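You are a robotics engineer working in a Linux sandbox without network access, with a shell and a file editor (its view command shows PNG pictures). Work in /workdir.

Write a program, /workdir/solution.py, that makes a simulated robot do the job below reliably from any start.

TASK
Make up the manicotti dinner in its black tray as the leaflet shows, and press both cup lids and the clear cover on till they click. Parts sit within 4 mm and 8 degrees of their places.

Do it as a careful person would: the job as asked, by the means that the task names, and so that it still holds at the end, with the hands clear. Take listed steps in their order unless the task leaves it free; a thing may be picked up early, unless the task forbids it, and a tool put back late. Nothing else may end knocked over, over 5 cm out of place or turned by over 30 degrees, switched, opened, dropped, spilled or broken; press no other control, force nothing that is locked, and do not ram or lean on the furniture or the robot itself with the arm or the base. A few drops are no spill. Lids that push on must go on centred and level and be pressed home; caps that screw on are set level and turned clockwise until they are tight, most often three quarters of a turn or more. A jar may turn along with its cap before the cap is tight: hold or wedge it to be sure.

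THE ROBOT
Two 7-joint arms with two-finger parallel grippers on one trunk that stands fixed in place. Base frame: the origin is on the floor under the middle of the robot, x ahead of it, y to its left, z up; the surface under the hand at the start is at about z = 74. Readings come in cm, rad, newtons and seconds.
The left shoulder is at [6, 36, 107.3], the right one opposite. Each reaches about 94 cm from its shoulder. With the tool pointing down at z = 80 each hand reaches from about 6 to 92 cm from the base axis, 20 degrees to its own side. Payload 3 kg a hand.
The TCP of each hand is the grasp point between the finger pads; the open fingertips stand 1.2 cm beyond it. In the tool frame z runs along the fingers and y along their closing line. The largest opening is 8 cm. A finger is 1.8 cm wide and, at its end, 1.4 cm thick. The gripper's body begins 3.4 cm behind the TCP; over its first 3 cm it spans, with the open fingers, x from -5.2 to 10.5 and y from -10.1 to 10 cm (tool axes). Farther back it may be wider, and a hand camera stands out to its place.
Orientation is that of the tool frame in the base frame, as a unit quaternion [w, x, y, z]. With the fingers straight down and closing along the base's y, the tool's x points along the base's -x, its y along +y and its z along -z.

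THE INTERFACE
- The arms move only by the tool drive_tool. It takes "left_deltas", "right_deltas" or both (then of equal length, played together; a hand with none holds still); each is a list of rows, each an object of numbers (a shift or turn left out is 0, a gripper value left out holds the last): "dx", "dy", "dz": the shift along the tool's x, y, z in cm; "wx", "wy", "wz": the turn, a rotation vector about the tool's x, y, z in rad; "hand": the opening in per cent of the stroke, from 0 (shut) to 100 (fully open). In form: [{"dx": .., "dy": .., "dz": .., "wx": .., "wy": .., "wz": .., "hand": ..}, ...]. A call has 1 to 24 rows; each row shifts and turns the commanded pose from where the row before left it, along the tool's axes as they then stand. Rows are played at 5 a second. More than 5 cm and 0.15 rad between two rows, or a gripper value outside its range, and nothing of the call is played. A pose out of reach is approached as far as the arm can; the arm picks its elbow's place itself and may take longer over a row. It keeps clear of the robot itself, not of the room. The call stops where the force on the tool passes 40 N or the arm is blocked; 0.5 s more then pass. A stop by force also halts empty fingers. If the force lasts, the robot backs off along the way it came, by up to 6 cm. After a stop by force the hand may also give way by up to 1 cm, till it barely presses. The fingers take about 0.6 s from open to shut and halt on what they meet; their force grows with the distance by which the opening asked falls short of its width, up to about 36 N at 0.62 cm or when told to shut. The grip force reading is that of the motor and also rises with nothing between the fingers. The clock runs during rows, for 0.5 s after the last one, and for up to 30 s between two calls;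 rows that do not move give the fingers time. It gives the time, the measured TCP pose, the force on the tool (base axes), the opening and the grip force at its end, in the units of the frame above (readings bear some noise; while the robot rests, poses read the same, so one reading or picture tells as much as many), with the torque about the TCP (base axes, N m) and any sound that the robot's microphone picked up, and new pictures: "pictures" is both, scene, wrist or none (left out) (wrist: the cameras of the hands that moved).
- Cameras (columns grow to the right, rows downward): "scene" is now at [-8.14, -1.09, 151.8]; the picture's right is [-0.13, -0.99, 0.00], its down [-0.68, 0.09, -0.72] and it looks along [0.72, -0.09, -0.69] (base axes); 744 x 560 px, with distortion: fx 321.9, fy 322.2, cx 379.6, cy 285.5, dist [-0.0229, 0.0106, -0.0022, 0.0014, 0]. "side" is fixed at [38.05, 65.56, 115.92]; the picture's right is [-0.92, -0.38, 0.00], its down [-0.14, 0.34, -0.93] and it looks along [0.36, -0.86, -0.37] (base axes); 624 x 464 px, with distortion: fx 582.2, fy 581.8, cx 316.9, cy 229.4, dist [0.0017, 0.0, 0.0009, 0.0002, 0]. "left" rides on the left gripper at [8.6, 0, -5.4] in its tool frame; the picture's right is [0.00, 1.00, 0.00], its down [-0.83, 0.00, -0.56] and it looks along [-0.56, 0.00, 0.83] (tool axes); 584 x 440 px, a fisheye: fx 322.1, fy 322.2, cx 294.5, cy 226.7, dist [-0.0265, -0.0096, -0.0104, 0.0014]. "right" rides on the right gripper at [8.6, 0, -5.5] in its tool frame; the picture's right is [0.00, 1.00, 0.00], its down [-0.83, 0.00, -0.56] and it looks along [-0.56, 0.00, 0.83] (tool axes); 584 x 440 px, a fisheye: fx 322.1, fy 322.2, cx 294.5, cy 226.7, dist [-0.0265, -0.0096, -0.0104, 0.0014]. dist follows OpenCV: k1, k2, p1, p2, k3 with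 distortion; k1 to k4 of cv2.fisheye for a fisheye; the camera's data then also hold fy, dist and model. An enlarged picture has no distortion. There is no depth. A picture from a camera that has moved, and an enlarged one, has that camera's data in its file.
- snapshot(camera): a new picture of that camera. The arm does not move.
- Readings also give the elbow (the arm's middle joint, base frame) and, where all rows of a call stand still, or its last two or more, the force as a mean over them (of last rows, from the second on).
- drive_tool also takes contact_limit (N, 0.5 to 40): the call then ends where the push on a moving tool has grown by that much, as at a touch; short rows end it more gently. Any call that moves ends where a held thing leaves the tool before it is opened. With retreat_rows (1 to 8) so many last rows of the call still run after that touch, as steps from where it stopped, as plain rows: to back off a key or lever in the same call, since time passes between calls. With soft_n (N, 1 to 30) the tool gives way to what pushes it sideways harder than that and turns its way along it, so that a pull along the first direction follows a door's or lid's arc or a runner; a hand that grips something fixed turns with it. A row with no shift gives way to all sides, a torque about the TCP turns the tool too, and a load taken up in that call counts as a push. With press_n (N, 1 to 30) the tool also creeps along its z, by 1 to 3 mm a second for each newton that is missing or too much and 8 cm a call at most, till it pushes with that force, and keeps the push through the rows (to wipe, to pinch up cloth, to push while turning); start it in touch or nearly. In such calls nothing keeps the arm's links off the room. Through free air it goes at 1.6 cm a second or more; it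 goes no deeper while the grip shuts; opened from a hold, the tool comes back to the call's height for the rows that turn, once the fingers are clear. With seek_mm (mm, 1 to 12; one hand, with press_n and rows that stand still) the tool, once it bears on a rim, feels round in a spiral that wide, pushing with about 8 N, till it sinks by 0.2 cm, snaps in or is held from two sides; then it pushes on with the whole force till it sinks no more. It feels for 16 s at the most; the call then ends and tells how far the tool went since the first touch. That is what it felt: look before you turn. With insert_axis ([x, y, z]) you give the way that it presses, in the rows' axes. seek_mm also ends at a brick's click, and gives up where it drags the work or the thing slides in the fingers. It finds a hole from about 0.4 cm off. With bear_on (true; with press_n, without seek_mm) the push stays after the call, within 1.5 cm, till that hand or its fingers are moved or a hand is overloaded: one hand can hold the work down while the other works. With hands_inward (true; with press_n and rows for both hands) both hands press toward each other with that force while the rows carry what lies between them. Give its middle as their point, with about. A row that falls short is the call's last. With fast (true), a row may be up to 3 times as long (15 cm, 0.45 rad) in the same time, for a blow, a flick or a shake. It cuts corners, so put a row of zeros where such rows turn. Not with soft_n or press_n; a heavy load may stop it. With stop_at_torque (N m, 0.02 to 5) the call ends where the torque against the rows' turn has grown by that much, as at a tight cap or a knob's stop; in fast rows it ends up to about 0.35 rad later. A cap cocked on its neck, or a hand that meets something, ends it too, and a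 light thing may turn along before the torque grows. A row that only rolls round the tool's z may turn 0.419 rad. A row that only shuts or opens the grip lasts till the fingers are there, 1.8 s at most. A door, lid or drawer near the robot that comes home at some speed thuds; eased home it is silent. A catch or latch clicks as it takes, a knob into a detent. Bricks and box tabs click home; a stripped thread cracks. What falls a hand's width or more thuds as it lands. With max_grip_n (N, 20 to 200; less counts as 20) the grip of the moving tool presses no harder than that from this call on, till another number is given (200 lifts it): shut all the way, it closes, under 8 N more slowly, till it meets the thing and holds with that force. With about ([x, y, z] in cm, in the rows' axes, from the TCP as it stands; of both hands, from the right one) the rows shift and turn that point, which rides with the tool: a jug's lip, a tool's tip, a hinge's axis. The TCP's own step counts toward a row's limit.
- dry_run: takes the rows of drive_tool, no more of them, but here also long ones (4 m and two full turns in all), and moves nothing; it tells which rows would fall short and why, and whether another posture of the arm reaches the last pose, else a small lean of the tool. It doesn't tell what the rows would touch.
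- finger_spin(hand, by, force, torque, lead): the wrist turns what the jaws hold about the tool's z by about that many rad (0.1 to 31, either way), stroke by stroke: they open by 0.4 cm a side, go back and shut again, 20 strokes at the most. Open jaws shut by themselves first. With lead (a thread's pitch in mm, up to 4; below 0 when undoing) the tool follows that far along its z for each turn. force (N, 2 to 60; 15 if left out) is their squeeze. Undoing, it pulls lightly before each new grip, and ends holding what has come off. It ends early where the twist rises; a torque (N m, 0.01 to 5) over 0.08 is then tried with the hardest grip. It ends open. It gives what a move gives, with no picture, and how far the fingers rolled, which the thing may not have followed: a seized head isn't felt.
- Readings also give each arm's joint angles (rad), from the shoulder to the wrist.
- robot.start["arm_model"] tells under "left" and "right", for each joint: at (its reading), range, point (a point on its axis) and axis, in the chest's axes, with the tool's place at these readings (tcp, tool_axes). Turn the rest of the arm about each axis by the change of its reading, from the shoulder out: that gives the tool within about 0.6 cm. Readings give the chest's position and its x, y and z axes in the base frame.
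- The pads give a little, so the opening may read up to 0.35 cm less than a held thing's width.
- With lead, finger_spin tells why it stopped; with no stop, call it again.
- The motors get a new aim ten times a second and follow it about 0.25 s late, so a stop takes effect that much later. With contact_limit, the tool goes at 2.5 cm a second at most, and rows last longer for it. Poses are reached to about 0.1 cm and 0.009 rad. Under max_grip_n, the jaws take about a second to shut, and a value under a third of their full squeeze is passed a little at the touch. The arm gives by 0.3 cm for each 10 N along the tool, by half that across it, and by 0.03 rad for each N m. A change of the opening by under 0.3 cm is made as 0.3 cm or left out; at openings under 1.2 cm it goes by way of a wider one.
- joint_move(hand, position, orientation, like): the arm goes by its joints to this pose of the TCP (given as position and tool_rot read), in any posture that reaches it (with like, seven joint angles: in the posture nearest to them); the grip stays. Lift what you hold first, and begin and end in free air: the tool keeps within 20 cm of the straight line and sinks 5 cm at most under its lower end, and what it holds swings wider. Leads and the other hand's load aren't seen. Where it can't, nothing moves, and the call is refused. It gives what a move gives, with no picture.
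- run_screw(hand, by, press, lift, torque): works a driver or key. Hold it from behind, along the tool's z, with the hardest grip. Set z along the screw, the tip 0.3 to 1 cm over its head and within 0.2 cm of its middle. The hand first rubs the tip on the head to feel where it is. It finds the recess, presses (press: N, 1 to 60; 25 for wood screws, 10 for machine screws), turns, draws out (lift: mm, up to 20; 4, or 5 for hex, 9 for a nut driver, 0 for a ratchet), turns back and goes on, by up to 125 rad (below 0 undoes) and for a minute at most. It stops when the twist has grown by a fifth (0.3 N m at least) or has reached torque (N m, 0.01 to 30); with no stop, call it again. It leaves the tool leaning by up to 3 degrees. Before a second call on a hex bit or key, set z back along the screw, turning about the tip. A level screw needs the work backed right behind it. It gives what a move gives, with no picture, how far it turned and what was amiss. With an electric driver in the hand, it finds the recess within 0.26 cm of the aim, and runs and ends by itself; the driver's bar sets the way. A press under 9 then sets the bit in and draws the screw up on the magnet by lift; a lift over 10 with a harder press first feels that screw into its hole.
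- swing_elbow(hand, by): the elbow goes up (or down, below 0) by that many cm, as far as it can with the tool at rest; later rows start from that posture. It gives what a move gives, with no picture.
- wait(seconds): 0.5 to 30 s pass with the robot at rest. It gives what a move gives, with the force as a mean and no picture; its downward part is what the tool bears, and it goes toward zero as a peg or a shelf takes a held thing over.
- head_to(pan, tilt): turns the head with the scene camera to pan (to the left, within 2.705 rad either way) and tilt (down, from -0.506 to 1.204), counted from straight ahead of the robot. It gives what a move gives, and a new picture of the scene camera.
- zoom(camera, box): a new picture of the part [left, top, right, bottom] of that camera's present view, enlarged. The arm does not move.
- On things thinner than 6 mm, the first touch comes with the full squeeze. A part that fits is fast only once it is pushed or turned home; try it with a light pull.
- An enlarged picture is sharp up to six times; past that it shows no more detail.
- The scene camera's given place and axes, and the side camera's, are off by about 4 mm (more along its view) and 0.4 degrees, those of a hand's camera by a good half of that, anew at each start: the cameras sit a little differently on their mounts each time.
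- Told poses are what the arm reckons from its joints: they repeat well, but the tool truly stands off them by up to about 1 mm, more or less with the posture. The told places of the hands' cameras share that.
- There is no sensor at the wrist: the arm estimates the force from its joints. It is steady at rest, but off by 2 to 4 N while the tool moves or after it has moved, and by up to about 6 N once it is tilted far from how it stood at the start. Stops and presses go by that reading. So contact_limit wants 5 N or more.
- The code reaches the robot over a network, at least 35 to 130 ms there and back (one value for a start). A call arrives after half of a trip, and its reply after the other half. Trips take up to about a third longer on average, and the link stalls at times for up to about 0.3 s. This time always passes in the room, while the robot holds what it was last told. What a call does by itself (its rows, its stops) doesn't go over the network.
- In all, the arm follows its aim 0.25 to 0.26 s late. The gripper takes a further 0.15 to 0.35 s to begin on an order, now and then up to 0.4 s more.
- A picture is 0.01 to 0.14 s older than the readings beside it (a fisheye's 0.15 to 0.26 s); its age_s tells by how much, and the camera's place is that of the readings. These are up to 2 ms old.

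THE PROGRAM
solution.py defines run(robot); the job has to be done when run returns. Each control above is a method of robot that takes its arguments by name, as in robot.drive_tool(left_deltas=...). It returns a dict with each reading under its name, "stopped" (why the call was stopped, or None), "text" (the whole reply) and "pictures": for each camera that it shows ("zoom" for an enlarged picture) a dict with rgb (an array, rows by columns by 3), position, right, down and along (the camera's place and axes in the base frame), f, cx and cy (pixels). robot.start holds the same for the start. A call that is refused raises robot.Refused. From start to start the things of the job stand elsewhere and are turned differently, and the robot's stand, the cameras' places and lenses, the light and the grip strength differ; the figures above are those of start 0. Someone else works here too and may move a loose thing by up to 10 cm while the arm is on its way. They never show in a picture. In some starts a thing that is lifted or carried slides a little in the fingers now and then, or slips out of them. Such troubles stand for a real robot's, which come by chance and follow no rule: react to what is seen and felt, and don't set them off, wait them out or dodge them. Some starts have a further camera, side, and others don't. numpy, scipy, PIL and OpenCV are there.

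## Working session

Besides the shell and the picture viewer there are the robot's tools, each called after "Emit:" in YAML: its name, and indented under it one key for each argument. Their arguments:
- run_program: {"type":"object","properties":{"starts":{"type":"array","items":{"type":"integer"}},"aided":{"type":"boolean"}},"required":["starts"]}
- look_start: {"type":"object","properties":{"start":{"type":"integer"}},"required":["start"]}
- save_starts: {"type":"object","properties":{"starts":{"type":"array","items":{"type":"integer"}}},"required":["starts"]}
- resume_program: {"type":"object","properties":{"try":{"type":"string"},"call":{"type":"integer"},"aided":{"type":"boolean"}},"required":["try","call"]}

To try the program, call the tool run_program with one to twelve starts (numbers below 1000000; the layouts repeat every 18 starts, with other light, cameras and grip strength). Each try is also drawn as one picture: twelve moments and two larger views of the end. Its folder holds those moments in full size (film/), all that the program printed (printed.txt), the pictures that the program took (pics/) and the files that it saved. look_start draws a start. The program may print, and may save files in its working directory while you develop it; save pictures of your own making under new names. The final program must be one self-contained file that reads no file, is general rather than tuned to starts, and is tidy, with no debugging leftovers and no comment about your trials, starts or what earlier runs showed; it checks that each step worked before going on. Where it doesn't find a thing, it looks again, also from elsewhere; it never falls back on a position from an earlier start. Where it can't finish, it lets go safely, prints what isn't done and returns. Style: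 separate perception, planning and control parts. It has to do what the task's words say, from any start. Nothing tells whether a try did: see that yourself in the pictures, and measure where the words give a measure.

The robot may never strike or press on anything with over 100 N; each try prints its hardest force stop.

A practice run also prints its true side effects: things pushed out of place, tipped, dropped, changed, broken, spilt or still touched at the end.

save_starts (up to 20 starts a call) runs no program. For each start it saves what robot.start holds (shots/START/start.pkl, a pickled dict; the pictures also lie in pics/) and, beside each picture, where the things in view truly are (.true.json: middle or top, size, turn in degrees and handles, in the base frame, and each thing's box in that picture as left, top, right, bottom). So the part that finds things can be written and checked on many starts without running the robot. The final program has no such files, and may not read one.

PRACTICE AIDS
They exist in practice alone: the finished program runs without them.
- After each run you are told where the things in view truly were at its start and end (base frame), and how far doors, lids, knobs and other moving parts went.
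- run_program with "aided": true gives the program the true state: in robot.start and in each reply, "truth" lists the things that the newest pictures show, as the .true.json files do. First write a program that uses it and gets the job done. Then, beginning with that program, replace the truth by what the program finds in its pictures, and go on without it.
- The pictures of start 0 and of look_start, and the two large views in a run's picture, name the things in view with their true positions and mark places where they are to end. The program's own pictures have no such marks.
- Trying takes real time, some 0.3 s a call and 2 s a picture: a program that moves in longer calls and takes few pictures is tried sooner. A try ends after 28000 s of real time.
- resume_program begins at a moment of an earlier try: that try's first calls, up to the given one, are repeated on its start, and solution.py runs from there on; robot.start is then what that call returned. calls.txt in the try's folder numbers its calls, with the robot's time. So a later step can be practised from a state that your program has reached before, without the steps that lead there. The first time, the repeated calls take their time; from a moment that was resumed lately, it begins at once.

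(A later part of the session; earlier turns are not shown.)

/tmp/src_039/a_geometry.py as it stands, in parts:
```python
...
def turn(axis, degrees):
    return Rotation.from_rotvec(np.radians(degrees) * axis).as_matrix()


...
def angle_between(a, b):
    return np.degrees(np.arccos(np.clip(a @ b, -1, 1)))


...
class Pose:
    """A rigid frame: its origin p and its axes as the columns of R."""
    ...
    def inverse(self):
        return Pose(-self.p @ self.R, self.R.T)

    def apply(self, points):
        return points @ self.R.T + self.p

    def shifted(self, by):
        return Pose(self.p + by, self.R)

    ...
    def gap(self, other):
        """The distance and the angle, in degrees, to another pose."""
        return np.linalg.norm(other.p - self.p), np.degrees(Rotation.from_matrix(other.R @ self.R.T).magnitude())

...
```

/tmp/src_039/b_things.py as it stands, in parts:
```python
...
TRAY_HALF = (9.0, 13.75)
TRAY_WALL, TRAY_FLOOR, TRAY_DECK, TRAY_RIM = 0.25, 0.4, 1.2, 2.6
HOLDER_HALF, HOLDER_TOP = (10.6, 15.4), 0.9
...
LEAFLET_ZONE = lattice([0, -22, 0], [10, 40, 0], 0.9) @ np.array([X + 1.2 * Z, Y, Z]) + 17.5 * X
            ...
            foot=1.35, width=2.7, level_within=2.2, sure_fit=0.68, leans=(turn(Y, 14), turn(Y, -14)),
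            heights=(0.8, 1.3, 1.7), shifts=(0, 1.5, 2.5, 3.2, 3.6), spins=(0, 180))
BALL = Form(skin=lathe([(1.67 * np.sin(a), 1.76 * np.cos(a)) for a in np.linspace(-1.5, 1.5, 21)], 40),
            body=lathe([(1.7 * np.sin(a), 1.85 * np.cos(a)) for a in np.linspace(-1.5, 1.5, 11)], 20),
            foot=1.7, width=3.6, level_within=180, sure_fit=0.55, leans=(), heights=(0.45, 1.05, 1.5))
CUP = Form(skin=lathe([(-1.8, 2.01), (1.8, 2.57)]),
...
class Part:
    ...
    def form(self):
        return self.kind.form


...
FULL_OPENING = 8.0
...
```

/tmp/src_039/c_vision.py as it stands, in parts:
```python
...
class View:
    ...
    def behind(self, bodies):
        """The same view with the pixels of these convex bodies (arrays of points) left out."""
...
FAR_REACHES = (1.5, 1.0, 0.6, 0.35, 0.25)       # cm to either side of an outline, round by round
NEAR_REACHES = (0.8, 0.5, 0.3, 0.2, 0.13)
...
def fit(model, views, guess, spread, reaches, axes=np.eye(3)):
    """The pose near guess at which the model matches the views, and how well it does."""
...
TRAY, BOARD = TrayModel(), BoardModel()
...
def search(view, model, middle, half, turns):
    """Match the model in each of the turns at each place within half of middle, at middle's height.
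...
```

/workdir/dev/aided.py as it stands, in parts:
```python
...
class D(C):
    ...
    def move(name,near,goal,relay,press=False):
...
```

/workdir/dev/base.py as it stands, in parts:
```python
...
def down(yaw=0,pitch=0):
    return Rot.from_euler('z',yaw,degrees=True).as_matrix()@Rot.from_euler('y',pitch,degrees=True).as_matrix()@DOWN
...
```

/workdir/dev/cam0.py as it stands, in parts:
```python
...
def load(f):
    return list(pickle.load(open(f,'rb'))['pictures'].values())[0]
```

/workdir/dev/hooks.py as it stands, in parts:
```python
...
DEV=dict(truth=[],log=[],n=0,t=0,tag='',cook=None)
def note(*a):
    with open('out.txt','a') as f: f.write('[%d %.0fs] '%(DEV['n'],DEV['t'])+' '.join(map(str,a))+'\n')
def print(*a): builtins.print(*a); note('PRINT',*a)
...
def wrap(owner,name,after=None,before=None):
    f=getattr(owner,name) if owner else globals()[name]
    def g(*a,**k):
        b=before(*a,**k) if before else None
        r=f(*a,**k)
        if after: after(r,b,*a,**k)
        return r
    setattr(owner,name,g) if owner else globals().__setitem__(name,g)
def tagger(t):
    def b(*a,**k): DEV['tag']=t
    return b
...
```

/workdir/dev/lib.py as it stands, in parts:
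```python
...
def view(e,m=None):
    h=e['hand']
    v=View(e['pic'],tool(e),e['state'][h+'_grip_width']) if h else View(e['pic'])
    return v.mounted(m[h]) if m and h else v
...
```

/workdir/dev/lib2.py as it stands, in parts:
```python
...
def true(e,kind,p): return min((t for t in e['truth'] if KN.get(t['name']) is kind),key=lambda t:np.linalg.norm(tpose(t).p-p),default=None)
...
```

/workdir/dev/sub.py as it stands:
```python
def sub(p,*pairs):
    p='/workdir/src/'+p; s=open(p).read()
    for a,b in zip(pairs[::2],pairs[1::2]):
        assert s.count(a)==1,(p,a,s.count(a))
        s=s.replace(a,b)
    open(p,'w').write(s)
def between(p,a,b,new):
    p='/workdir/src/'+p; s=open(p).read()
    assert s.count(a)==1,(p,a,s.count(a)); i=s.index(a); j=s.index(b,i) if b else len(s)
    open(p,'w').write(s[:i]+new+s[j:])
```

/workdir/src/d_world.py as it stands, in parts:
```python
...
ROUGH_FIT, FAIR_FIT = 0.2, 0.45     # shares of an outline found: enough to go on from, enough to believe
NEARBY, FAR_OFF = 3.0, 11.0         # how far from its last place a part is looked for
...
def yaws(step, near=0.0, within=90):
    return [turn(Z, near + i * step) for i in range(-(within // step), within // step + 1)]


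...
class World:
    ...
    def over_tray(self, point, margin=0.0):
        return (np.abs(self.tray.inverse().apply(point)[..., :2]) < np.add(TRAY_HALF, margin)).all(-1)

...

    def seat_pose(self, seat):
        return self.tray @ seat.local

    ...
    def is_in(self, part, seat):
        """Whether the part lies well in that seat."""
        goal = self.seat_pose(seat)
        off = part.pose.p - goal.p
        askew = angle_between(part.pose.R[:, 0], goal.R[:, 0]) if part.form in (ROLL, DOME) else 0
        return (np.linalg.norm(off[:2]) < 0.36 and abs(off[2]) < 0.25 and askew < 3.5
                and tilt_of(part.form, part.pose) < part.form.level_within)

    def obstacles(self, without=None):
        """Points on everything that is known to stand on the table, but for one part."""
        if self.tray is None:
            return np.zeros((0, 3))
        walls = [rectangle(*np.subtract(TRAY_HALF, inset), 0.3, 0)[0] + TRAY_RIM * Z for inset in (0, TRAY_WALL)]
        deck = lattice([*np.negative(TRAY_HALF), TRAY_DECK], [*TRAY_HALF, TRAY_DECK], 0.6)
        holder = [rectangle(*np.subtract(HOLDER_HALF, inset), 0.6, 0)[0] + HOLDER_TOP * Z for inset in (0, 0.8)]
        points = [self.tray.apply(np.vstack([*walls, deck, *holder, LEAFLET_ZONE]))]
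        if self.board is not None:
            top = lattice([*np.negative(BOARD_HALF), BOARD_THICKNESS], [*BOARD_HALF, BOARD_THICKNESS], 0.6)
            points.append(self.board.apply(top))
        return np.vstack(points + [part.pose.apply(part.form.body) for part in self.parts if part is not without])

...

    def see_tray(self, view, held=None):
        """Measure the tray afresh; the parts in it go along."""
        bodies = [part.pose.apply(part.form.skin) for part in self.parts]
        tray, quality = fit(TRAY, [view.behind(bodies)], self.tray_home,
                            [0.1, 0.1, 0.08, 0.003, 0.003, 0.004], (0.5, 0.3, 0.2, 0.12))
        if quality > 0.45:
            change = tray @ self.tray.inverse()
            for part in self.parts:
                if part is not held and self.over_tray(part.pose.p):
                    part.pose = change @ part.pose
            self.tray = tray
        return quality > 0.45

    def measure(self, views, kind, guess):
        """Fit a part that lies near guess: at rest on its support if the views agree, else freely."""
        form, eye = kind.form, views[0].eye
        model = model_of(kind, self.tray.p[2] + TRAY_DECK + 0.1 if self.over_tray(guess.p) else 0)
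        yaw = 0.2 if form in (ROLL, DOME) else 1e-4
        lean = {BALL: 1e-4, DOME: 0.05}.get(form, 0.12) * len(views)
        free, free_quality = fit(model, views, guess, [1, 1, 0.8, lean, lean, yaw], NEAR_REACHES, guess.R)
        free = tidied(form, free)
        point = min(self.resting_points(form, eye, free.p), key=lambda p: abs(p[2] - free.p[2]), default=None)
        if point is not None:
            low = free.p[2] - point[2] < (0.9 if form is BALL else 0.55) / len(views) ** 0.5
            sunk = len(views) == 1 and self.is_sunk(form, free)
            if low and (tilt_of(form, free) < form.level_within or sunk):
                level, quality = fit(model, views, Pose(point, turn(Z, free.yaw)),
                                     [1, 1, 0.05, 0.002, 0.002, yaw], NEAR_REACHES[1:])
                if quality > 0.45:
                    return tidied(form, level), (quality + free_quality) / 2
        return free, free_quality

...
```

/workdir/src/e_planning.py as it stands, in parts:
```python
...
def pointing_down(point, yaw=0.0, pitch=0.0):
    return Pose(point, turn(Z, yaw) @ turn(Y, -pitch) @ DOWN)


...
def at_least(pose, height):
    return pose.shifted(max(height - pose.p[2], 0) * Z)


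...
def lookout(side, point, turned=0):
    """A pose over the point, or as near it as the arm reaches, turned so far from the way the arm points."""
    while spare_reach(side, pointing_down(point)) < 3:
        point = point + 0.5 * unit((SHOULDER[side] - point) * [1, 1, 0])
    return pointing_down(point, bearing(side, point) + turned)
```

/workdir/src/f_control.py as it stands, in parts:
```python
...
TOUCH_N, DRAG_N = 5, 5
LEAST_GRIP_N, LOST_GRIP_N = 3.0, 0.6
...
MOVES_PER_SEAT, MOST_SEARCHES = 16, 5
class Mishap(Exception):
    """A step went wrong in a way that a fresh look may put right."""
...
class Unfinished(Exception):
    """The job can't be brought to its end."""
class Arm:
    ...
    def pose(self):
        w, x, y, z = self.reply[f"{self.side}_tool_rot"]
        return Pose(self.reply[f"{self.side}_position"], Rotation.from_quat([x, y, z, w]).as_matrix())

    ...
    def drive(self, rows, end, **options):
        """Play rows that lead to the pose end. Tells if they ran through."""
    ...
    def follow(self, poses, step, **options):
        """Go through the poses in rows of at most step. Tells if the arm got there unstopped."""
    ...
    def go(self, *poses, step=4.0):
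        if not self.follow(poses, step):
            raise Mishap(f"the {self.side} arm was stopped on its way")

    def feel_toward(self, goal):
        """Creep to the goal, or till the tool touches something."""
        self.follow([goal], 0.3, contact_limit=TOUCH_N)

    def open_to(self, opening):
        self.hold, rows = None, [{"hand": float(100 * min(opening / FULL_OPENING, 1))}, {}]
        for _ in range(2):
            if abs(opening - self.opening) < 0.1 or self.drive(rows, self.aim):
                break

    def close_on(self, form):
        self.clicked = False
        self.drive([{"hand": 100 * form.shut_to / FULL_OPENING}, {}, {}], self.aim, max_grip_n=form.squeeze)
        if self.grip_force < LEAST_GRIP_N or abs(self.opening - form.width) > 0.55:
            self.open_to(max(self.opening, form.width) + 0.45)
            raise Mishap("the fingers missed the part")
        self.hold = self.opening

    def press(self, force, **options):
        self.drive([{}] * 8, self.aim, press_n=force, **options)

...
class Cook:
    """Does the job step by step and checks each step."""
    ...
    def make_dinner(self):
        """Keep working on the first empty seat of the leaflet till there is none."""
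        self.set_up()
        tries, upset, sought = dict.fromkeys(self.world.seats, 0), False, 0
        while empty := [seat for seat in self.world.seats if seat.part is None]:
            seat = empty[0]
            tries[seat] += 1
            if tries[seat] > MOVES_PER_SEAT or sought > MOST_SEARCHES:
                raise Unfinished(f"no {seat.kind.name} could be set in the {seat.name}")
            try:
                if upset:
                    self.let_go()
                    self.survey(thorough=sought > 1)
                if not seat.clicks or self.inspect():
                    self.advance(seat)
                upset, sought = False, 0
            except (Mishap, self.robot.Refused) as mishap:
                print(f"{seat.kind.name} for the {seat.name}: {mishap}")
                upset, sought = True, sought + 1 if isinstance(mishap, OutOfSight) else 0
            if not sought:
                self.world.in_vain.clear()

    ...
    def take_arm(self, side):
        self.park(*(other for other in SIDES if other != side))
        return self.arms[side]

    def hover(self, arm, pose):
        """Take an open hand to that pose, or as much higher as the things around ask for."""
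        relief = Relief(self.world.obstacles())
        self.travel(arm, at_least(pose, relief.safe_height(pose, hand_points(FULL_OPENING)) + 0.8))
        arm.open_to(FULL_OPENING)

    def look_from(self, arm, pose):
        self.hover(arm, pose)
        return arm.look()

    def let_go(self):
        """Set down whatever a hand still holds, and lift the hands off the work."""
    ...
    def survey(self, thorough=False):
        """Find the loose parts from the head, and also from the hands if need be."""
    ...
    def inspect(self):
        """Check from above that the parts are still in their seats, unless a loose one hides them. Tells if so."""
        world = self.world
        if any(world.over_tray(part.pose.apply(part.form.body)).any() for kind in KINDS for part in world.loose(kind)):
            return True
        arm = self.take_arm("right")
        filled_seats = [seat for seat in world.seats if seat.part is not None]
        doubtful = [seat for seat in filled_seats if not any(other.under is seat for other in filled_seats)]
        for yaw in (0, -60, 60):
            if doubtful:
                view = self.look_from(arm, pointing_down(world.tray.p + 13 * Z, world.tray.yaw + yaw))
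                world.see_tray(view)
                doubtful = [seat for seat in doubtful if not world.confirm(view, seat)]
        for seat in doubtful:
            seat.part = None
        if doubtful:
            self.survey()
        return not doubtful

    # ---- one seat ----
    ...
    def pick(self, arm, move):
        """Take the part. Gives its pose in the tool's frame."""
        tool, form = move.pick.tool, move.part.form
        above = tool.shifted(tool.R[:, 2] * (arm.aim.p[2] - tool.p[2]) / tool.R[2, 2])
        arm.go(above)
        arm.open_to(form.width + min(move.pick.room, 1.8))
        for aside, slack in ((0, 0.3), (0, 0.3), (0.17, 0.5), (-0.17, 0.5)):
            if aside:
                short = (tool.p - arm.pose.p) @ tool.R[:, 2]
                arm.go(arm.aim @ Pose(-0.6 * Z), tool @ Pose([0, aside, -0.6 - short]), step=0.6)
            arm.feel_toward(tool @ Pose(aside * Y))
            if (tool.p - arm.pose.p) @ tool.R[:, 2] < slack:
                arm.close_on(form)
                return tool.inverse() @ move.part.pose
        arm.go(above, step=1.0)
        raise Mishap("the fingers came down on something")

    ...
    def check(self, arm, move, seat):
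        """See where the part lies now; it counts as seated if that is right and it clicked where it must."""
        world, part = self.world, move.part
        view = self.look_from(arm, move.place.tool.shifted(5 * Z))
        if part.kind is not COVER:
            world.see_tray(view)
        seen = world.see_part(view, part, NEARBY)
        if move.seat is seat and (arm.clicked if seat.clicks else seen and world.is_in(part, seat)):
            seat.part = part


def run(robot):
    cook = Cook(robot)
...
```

```bash
cd /workdir; python - <<'E'
exec(open('dev/sub.py').read())
sub('b_things.py','heights=(0.8, 1.3, 1.7)','heights=(0.92, 1.3, 1.7)','heights=(0.45, 1.05, 1.5)','heights=(0.6, 1.05, 1.5)')
sub('d_world.py',
'''        points = [self.tray.apply(np.vstack([*walls, deck, *holder, LEAFLET_ZONE]))]
''','''        points = [self.tray.apply(np.vstack([*walls, deck])), self.tray_home.apply(np.vstack([*holder, LEAFLET_ZONE]))]
''',
'''    def seat_pose(self, seat):
''','''    def tray_is_home(self):
        distance, angle = self.tray.gap(self.tray_home)
        return distance < 0.5 and angle < 1.5

    def move_tray(self, tray, held=None):
        """Take the tray to be at that pose from now on; the parts in it go along."""
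        change = tray @ self.tray.inverse()
        for part in self.parts:
            if part is not held and self.over_tray(part.pose.p):
                part.pose = change @ part.pose
        self.tray = tray

    def seat_pose(self, seat):
''')
between('d_world.py','    def see_tray(self, view, held=None):','    def measure(self, views','''    def see_tray(self, view, held=None):
        """Measure the tray in its holder afresh. Tells if it was seen there."""
        bodies = [part.pose.apply(part.form.skin) for part in self.parts]
        tray, quality = fit(TRAY, [view.behind(bodies)], self.tray_home,
                            [0.1, 0.1, 0.08, 0.003, 0.003, 0.004], (0.5, 0.3, 0.2, 0.12))
        if quality > FAIR_FIT:
            self.move_tray(tray, held)
        return quality > FAIR_FIT

    def seek_tray(self, views):
        """Measure a tray that may have left its holder and lie on its edge. Tells if it was found."""
        def refined(guess, reaches):
            bodies = [(guess @ seat.local).apply(seat.kind.form.skin) for seat in self.seats if seat.part is not None]
            return fit(TRAY, [view.behind(bodies) for view in views], guess, [1, 1, 0.5, 0.04, 0.04, 0.06], reaches)

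        middle, turns = self.tray_home.p + HOLDER_TOP * Z / 2, yaws(4, self.tray_home.yaw, 40)
        guesses = [pose for view in views for _, pose in search(view, TRAY, middle, FAR_OFF, turns)[:3]]
        fits = [refined(refined(guess, FAR_REACHES)[0], NEAR_REACHES) for guess in guesses]
        tray, quality = max(fits, key=lambda result: result[1], default=(None, 0))
        if quality > FAIR_FIT:
            self.move_tray(tray)
        return quality > FAIR_FIT

''')
between('f_control.py','    def close_on(self, form):','    def press(self','''    def close_on(self, width, shut_to=0.0, squeeze=200):
        """Grip a thing of that width; after a miss, the hand and the fingers go back to where they stood."""
        aim, opening, self.clicked = self.aim, self.opening, False
        self.drive([{"hand": 100 * shut_to / FULL_OPENING}, {}, {}], aim, max_grip_n=squeeze)
        if self.grip_force < LEAST_GRIP_N or abs(self.opening - width) > 0.55:
            self.follow([aim.shifted(0.2 * Z)], 0.3)
            self.open_to(opening)
            self.follow([aim @ Pose(-2.5 * Z)], 0.5)
            raise Mishap("the fingers missed it")
        self.hold = self.opening

''')
sub('f_control.py','arm.close_on(form)','arm.close_on(form.width, form.shut_to, form.squeeze)',
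'''                    self.let_go()
                    self.survey(''','''                    self.let_go()
                    self.mind_tray()
                    self.survey(''',
'''        for seat in doubtful:
            seat.part = None
        if doubtful:
            self.survey()
        return not doubtful
''','''        if doubtful and self.mind_tray():
            for seat in doubtful:
                seat.part = None
            self.survey()
        return not doubtful

    def mind_tray(self):
        """Look whether the tray is in its holder, and put it back if it isn't. Tells if it was left alone."""
        world, arm = self.world, self.take_arm("right")
        for attempt in range(MOST_SEARCHES):
            views = []
            for turned in (0, -55, 55):
                views.append(self.look_from(arm, lookout(arm.side, world.tray_home.p + 15 * Z, turned)))
                if world.see_tray(views[-1]) and world.tray_is_home():
                    return attempt == 0
            if not world.seek_tray(views) or world.tray_is_home():
                return attempt == 0
            print("The tray has left its holder.")
            self.put_tray_back(arm)
        raise Unfinished("the tray won't go back into its holder")

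    def put_tray_back(self, arm):
        """Pinch the tray's front wall, draw it level over its holder and let it down."""
        grip = pointing_down([TRAY_WALL / 2 - TRAY_HALF[0], 0.3, TRAY_RIM + 0.15], -90)
        start, end = self.world.tray @ grip, self.world.tray_home @ grip
        self.hover(arm, start.shifted(3 * Z))
        arm.open_to(1.6)
        arm.feel_toward(start)
        arm.close_on(TRAY_WALL)
        above = end.shifted((HOLDER_TOP + 0.3) * Z)
        arm.follow([at_least(start, above.p[2]), above], 0.4, contact_limit=3 * TOUCH_N)
        arm.follow([arm.aim.shifted((end.p - above.p))], 0.3, contact_limit=3 * TOUCH_N)
        arm.open_to(1.6)
        arm.go(arm.aim.shifted(3 * Z), step=1.0)
        self.world.move_tray(self.world.tray_home)
''',
'''        if move.seat is seat and (arm.clicked if seat.clicks else seen and world.is_in(part, seat)):
            seat.part = part
''','''        if move.seat is seat and (arm.clicked if seat.clicks else seen and world.is_in(part, seat)):
            seat.part = part
        elif move.seat is seat:
            self.mind_tray()
''')
E
cat > dev/traypull.py <<'E'

# ---- deliberate tray displacement (development only) ----
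_rng=np.random.default_rng()
PULLS={}
def _pull(c):
    w=c.world; arm=c.take_arm('right')
    grip=pointing_down([TRAY_WALL/2-TRAY_HALF[0],0.3,TRAY_RIM+0.15],-90)
    start=w.tray@grip
    r=_rng.choice([1.0,2.5,4.0]); a=_rng.uniform(70,290); yaw=_rng.uniform(-3,3)*r
    goal=Pose(w.tray.p+r*turn(Z,a)[:,0]+1.5*Z,turn(Z,yaw)@w.tray.R)@grip
    note('PULL',r,a,yaw)
    c.hover(arm,start.shifted(3*Z)); arm.open_to(1.6); arm.feel_toward(start); arm.close_on(TRAY_WALL)
    note('  pinched',arm.opening,arm.grip_force)
    tip=start.shifted(1.0*Z); tip=Pose(tip.p,turn(Y,-7)@tip.R); goal=Pose(goal.p,turn(Y,-7)@goal.R)
    arm.follow([tip,goal],0.4); arm.follow([arm.aim.shifted(-0.5*Z)],0.3); arm.open_to(2.0); arm.go(arm.aim.shifted(4*Z),step=1.0)
_adv=Cook.advance
def _advance(c,seat):
    _adv(c,seat)
    n=sum(s.part is not None for s in c.world.seats)
    if not PULLS: PULLS.update({int(_rng.integers(1,4)):0,int(_rng.integers(4,8)):0,int(_rng.integers(8,12)):0})
    if PULLS.get(n)==0:
        PULLS[n]=1; _pull(c)
        if _rng.random()<0.6: raise Mishap('deliberate')
Cook.advance=_advance
def _ttray():
    t=[t for t in DEV['truth'] if 'tray' in t['name'] and 'holder' not in t['name']]
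    return t and (t[0]['name'],t[0]['centre'],t[0]['yaw'],t[0].get('tilt'))
wrap(Cook,'mind_tray',lambda r,b,c:note('  minded',r,_ttray()),tagger('mind_tray'))
wrap(World,'seek_tray',lambda r,b,w,v:note('  SEEK',len(DEV['log'])-1,r,w.tray.p,'%.1f'%w.tray.yaw,'tilt %.1f'%angle_between(w.tray.R[:,2],Z),_ttray()))
wrap(Cook,'put_tray_back',lambda r,b,c,arm:note('  PUT BACK',arm.pose.p))
E
dev/build.sh dev/hooks.py dev/traypull.py; python - <<'E'
import json,glob
f=sorted(glob.glob('/workdir/shots/0/pics/*scene*.true.json'))[0]
for t in json.load(open(f)) if isinstance(json.load(open(f)),list) else json.load(open(f))['things']: print(t)
E
```

```text
1968 solution.py
{'name': 'frozen cheese manicotti', 'centre': [80.3, 22.9, 76.6], 'size': [2.7, 10.0, 2.7], 'yaw': -89.0, 'tilt': 0, 'foot_top_z': [75.2, 77.9], 'box': [271, 275, 281, 285]}
{'name': 'frozen spinach manicotti', 'centre': [79.9, 12.5, 76.6], 'size': [2.7, 10.0, 2.7], 'yaw': -96.0, 'tilt': 0, 'foot_top_z': [75.2, 77.9], 'box': [301, 260, 313, 284]}
{'name': 'frozen cheese manicotti', 'centre': [80.1, 17.7, 76.6], 'size': [2.7, 10.0, 2.7], 'yaw': -90.0, 'tilt': 0, 'foot_top_z': [75.2, 77.9], 'box': [290, 274, 296, 285]}
{'name': 'frozen spinach manicotti', 'centre': [79.7, 7.3, 76.6], 'size': [2.7, 10.0, 2.7], 'yaw': -94.0, 'tilt': 0, 'foot_top_z': [75.2, 77.9], 'box': [317, 259, 327, 283]}
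{'name': 'frozen meatball', 'centre': [69.0, 22.3, 76.9], 'size': [3.7, 3.7, 3.4], 'yaw': -92.0, 'tilt': 0, 'foot_top_z': [75.2, 78.6], 'box': [270, 290, 281, 300]}
{'name': 'frozen meatball', 'centre': [69.3, 15.5, 76.9], 'size': [3.7, 3.7, 3.4], 'yaw': -42.0, 'tilt': 0, 'foot_top_z': [75.2, 78.6], 'box': [291, 287, 302, 298]}
{'name': 'frozen meatball', 'centre': [68.5, 8.7, 76.9], 'size': [3.7, 3.7, 3.4], 'yaw': 8.0, 'tilt': 0, 'foot_top_z': [75.2, 78.6], 'box': [312, 287, 323, 298]}
{'name': 'marinara portion cup', 'centre': [60.6, 20.6, 77.0], 'size': [5.2, 5.2, 3.6], 'yaw': -92.0, 'tilt': 0, 'foot_top_z': [75.2, 78.8], 'box': [268, 304, 286, 323]}
{'name': 'pesto portion cup', 'centre': [60.2, 11.0, 77.0], 'size': [5.2, 5.2, 3.6], 'yaw': -92.0, 'tilt': 0, 'foot_top_z': [75.2, 78.8], 'box': [300, 302, 318, 321]}
{'name': 'portion cup lid', 'centre': [62.2, -15.4, 74.5], 'size': [5.8, 5.8, 1.0], 'yaw': -86.0, 'tilt': 0, 'foot_top_z': [74.0, 75.0], 'box': [385, 297, 402, 312]}
{'name': 'portion cup lid', 'centre': [63.3, -24.5, 74.5], 'size': [5.8, 5.8, 1.0], 'yaw': -93.0, 'tilt': 0, 'foot_top_z': [74.0, 75.0], 'box': [411, 292, 429, 306]}
{'name': 'dome cover', 'centre': [71.5, -44.1, 76.6], 'size': [28.3, 18.8, 5.3], 'yaw': 6.0, 'tilt': 0, 'foot_top_z': [74.0, 79.3], 'box': [431, 246, 513, 311]}
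{'name': 'prep board', 'centre': [72.2, 15.4, 74.6], 'size': [22.0, 32.0, 1.2], 'yaw': -92.0, 'tilt': 0, 'foot_top_z': [74.0, 75.2], 'box': [257, 259, 332, 332]}
{'name': 'dinner tray', 'centre': [77.6, -14.0, 75.3], 'size': [27.5, 18.0, 2.6], 'yaw': -90.0, 'tilt': 0, 'foot_top_z': [74.0, 76.6], 'box': [342, 250, 426, 294]}
```

```bash
cd /workdir; diff -r /tmp/src_039 src | head -220; wc -l solution.py; tail -5 solution.py | cut -c1-160; ls runs | tail -3
```

```text
diff -r /tmp/src_039/b_things.py src/b_things.py
73c73
<             heights=(0.8, 1.3, 1.7), shifts=(0, 1.5, 2.5, 3.2, 3.6), spins=(0, 180))
---
>             heights=(0.92, 1.3, 1.7), shifts=(0, 1.5, 2.5, 3.2, 3.6), spins=(0, 180))
76c76
<             foot=1.7, width=3.6, level_within=180, sure_fit=0.55, leans=(), heights=(0.45, 1.05, 1.5))
---
>             foot=1.7, width=3.6, level_within=180, sure_fit=0.55, leans=(), heights=(0.6, 1.05, 1.5))
diff -r /tmp/src_039/d_world.py src/d_world.py
85a86,97
>     def tray_is_home(self):
>         distance, angle = self.tray.gap(self.tray_home)
>         return distance < 0.5 and angle < 1.5
> 
>     def move_tray(self, tray, held=None):
>         """Take the tray to be at that pose from now on; the parts in it go along."""
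>         change = tray @ self.tray.inverse()
>         for part in self.parts:
>             if part is not held and self.over_tray(part.pose.p):
>                 part.pose = change @ part.pose
>         self.tray = tray
> 
156c168
<         points = [self.tray.apply(np.vstack([*walls, deck, *holder, LEAFLET_ZONE]))]
---
>         points = [self.tray.apply(np.vstack([*walls, deck])), self.tray_home.apply(np.vstack([*holder, LEAFLET_ZONE]))]
239c251
<         """Measure the tray afresh; the parts in it go along."""
---
>         """Measure the tray in its holder afresh. Tells if it was seen there."""
243,249c255,271
<         if quality > 0.45:
<             change = tray @ self.tray.inverse()
<             for part in self.parts:
<                 if part is not held and self.over_tray(part.pose.p):
<                     part.pose = change @ part.pose
<             self.tray = tray
<         return quality > 0.45
---
>         if quality > FAIR_FIT:
>             self.move_tray(tray, held)
>         return quality > FAIR_FIT
> 
>     def seek_tray(self, views):
>         """Measure a tray that may have left its holder and lie on its edge. Tells if it was found."""
>         def refined(guess, reaches):
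>             bodies = [(guess @ seat.local).apply(seat.kind.form.skin) for seat in self.seats if seat.part is not None]
>             return fit(TRAY, [view.behind(bodies) for view in views], guess, [1, 1, 0.5, 0.04, 0.04, 0.06], reaches)
> 
>         middle, turns = self.tray_home.p + HOLDER_TOP * Z / 2, yaws(4, self.tray_home.yaw, 40)
>         guesses = [pose for view in views for _, pose in search(view, TRAY, middle, FAR_OFF, turns)[:3]]
>         fits = [refined(refined(guess, FAR_REACHES)[0], NEAR_REACHES) for guess in guesses]
>         tray, quality = max(fits, key=lambda result: result[1], default=(None, 0))
>         if quality > FAIR_FIT:
>             self.move_tray(tray)
>         return quality > FAIR_FIT
diff -r /tmp/src_039/f_control.py src/f_control.py
96,101c96,104
<     def close_on(self, form):
<         self.clicked = False
<         self.drive([{"hand": 100 * form.shut_to / FULL_OPENING}, {}, {}], self.aim, max_grip_n=form.squeeze)
<         if self.grip_force < LEAST_GRIP_N or abs(self.opening - form.width) > 0.55:
<             self.open_to(max(self.opening, form.width) + 0.45)
<             raise Mishap("the fingers missed the part")
---
>     def close_on(self, width, shut_to=0.0, squeeze=200):
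>         """Grip a thing of that width; after a miss, the hand and the fingers go back to where they stood."""
>         aim, opening, self.clicked = self.aim, self.opening, False
>         self.drive([{"hand": 100 * shut_to / FULL_OPENING}, {}, {}], aim, max_grip_n=squeeze)
>         if self.grip_force < LEAST_GRIP_N or abs(self.opening - width) > 0.55:
>             self.follow([aim.shifted(0.2 * Z)], 0.3)
>             self.open_to(opening)
>             self.follow([aim @ Pose(-2.5 * Z)], 0.5)
>             raise Mishap("the fingers missed it")
159a163
>                     self.mind_tray()
267,269c271,273
<         for seat in doubtful:
<             seat.part = None
<         if doubtful:
---
>         if doubtful and self.mind_tray():
>             for seat in doubtful:
>                 seat.part = None
272a277,306
>     def mind_tray(self):
>         """Look whether the tray is in its holder, and put it back if it isn't. Tells if it was left alone."""
>         world, arm = self.world, self.take_arm("right")
>         for attempt in range(MOST_SEARCHES):
>             views = []
>             for turned in (0, -55, 55):
>                 views.append(self.look_from(arm, lookout(arm.side, world.tray_home.p + 15 * Z, turned)))
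>                 if world.see_tray(views[-1]) and world.tray_is_home():
>                     return attempt == 0
>             if not world.seek_tray(views) or world.tray_is_home():
>                 return attempt == 0
>             print("The tray has left its holder.")
>             self.put_tray_back(arm)
>         raise Unfinished("the tray won't go back into its holder")
> 
>     def put_tray_back(self, arm):
>         """Pinch the tray's front wall, draw it level over its holder and let it down."""
>         grip = pointing_down([TRAY_WALL / 2 - TRAY_HALF[0], 0.3, TRAY_RIM + 0.15], -90)
>         start, end = self.world.tray @ grip, self.world.tray_home @ grip
>         self.hover(arm, start.shifted(3 * Z))
>         arm.open_to(1.6)
>         arm.feel_toward(start)
>         arm.close_on(TRAY_WALL)
>         above = end.shifted((HOLDER_TOP + 0.3) * Z)
>         arm.follow([at_least(start, above.p[2]), above], 0.4, contact_limit=3 * TOUCH_N)
>         arm.follow([arm.aim.shifted((end.p - above.p))], 0.3, contact_limit=3 * TOUCH_N)
>         arm.open_to(1.6)
>         arm.go(arm.aim.shifted(3 * Z), step=1.0)
>         self.world.move_tray(self.world.tray_home)
> 
365c399
<                 arm.close_on(form)
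---
>                 arm.close_on(form.width, form.shut_to, form.squeeze)
425a460,461
>         elif move.seat is seat:
>             self.mind_tray()
1968 solution.py
    t=[t for t in DEV['truth'] if 'tray' in t['name'] and 'holder' not in t['name']]
    return t and (t[0]['name'],t[0]['centre'],t[0]['yaw'],t[0].get('tilt'))
wrap(Cook,'mind_tray',lambda r,b,c:note('  minded',r,_ttray()),tagger('mind_tray'))
wrap(World,'seek_tray',lambda r,b,w,v:note('  SEEK',len(DEV['log'])-1,r,w.tray.p,'%.1f'%w.tray.yaw,'tilt %.1f'%angle_between(w.tray.R[:,2],Z),_ttray()))
wrap(Cook,'put_tray_back',lambda r,b,c,arm:note('  PUT BACK',arm.pose.p))
042_start58
043_start58
044_start58
```

Emit:
run_program:
  starts: [58,21,33]
  aided: true

```text
start 58: the program ran to its end; ended at 821 s after 522 calls; force stops 0; side effects: none; picture: runs/045_start58/film.png
truly, at the start (base frame, cm): frozen cheese manicotti middle [80.1, 26.9, 76.6], turned -89.0 degrees; frozen spinach manicotti middle [79.8, 16.5, 76.6], turned -96.0 degrees; frozen cheese manicotti middle [80.0, 21.7, 76.6], turned -90.0 degrees; frozen spinach manicotti middle [79.6, 11.3, 76.6], turned -94.0 degrees; frozen meatball middle [68.8, 26.2, 76.9], turned -92.0 degrees; frozen meatball middle [69.2, 19.4, 76.9], turned -42.0 degrees; frozen meatball middle [68.4, 12.7, 76.9], turned 8.0 degrees; marinara portion cup middle [60.4, 24.5, 77.0], turned -92.0 degrees; pesto portion cup middle [60.1, 14.9, 77.0], turned -92.0 degrees; portion cup lid middle [63.2, -8.7, 74.5], turned -89.0 degrees; portion cup lid middle [62.0, -26.3, 74.5], turned -123.0 degrees; dome cover middle [74.9, -48.6, 76.6], turned -20.0 degrees; prep board middle [72.1, 19.3, 74.6], turned -92.0 degrees; dinner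 tray middle [77.6, -14.0, 75.3], turned -90.0 degrees
truly, at the end (base frame, cm): frozen cheese manicotti middle [80.4, -3.6, 75.8], turned -90.0 degrees; frozen spinach manicotti middle [80.4, -8.3, 75.8], turned -90.0 degrees; frozen cheese manicotti middle [80.2, -12.8, 75.8], turned -90.0 degrees; frozen spinach manicotti middle [80.3, -17.4, 75.8], turned -90.0 degrees; frozen meatball middle [72.3, -4.4, 76.1], turned -122.0 degrees; frozen meatball middle [72.3, -10.5, 76.1], turned -80.0 degrees; frozen meatball middle [72.3, -16.6, 76.1], turned 29.0 degrees; marinara portion cup middle [81.8, -23.4, 76.2], turned -92.0 degrees; pesto portion cup middle [73.5, -23.3, 76.2], turned -75.0 degrees; portion cup lid middle [73.5, -23.3, 77.9], turned -73.0 degrees; portion cup lid middle [81.8, -23.4, 77.9], turned -108.0 degrees; dome cover middle [77.7, -13.9, 78.6], turned -90.0 degrees
spinach manicotti for the slot 4: deliberate
The tray has left its holder.
The tray has left its holder.
marinara cup for the back cup pocket: deliberate
The tray has left its holder.
The dinner is made up; lids and cover clicked home.

start 21: the program ran to its end; ended at 859 s after 535 calls; force stops 0; side effects: none; picture: runs/045_start21/film.png
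truly, at the start (base frame, cm): frozen cheese manicotti middle [83.4, 22.2, 76.6], turned -99.0 degrees; frozen spinach manicotti middle [81.4, 12.0, 76.6], turned -106.0 degrees; frozen cheese manicotti middle [82.4, 17.1, 76.6], turned -100.0 degrees; frozen spinach manicotti middle [80.3, 6.9, 76.6], turned -104.0 degrees; frozen meatball middle [72.2, 23.4, 76.9], turned -102.0 degrees; frozen meatball middle [71.4, 16.7, 76.9], turned -52.0 degrees; frozen meatball middle [69.4, 10.1, 76.9], turned -2.0 degrees; marinara portion cup middle [63.6, 23.1, 77.0], turned -102.0 degrees; pesto portion cup middle [61.7, 13.7, 77.0], turned -102.0 degrees; portion cup lid middle [60.6, -10.1, 74.5], turned -86.0 degrees; portion cup lid middle [61.9, -24.0, 74.5], turned -78.0 degrees; dome cover middle [71.1, -43.7, 76.6], turned -8.0 degrees; dinner tray middle [77.6, -14.0, 75.3], turned -90.0 degrees; prep board middle [74.2, 16.1, 74.6], turned -102.0 degrees
truly, at the end (base frame, cm): frozen cheese manicotti middle [80.2, -3.7, 75.8], turned -90.0 degrees; frozen spinach manicotti middle [80.3, -8.3, 75.8], turned -89.0 degrees; frozen cheese manicotti middle [80.3, -12.8, 75.8], turned -90.0 degrees; frozen spinach manicotti middle [80.3, -17.4, 75.8], turned -90.0 degrees; frozen meatball middle [72.3, -4.4, 76.1], turned -118.0 degrees; frozen meatball middle [72.3, -10.6, 76.2], turned -98.0 degrees; frozen meatball middle [72.3, -16.6, 76.1], turned 15.0 degrees; marinara portion cup middle [81.8, -23.3, 76.2], turned -130.0 degrees; pesto portion cup middle [73.6, -23.4, 76.2], turned -120.0 degrees; portion cup lid middle [73.6, -23.4, 77.9], turned -11.0 degrees; portion cup lid middle [81.8, -23.3, 77.9], turned -62.0 degrees; dome cover middle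 [77.7, -13.9, 78.6], turned -90.0 degrees
spinach manicotti for the slot 4: deliberate
The tray has left its holder.
meatball for the round pocket 3: deliberate
The tray has left its holder.
The tray has left its holder.
The tray has left its holder.
The tray has left its holder.
cup lid for the top of the marinara cup: deliberate
The dinner is made up; lids and cover clicked home.

start 33: the program ran to its end; ended at 759 s after 472 calls; force stops 0; side effects: none; picture: runs/045_start33/film.png
truly, at the start (base frame, cm): frozen cheese manicotti middle [84.6, 28.6, 76.6], turned -74.0 degrees; frozen spinach manicotti middle [86.9, 18.5, 76.6], turned -81.0 degrees; frozen cheese manicotti middle [85.8, 23.5, 76.6], turned -75.0 degrees; frozen spinach manicotti middle [88.1, 13.4, 76.6], turned -79.0 degrees; frozen meatball middle [73.8, 25.1, 76.9], turned -77.0 degrees; frozen meatball middle [75.9, 18.6, 76.9], turned -27.0 degrees; frozen meatball middle [76.8, 11.9, 76.9], turned 23.0 degrees; marinara portion cup middle [66.2, 21.4, 77.0], turned -77.0 degrees; pesto portion cup middle [68.3, 12.0, 77.0], turned -77.0 degrees; portion cup lid middle [61.3, -8.9, 74.5], turned -67.0 degrees; portion cup lid middle [62.8, -28.0, 74.5], turned -90.0 degrees; dome cover middle [83.4, -45.9, 76.6], turned 5.0 degrees; dinner tray middle [77.6, -14.0, 75.3], turned -90.0 degrees; prep board middle [78.8, 19.3, 74.6], turned -77.0 degrees
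truly, at the end (base frame, cm): frozen cheese manicotti middle [79.3, -13.7, 76.5], turned -95.0 degrees; frozen spinach manicotti middle [79.6, -9.0, 76.4], turned -95.0 degrees; frozen cheese manicotti middle [80.1, -4.5, 76.2], turned -95.0 degrees; frozen spinach manicotti middle [78.9, -18.2, 76.7], turned -95.0 degrees; frozen meatball middle [72.0, -4.6, 77.0], turned -101.0 degrees; frozen meatball middle [71.5, -10.7, 77.2], turned -44.0 degrees; frozen meatball middle [70.9, -16.8, 77.4], turned -1.0 degrees; marinara portion cup middle [66.2, 21.4, 77.0], turned -77.0 degrees; pesto portion cup middle [68.3, 12.0, 77.0], turned -77.0 degrees; portion cup lid middle [61.3, -8.9, 74.5], turned -67.0 degrees; portion cup lid middle [62.8, -28.0, 74.5], turned -90.0 degrees; dome cover middle [83.4, -45.9, 76.6], turned 5.0 degrees
cheese manicotti for the slot 3: the part slipped out of the fingers
The tray has left its holder.
meatball for the round pocket 1: deliberate
The tray has left its holder.
The tray has left its holder.
The tray has left its holder.
The tray has left its holder.
The tray has left its holder.
Giving up: the tray won't go back into its holder (Unfinished).
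Not done: marinara cup (back cup pocket), pesto cup (front cup pocket), cup lid (top of the marinara cup), cup lid (top of the pesto cup), clear cover (tray's rim)
```

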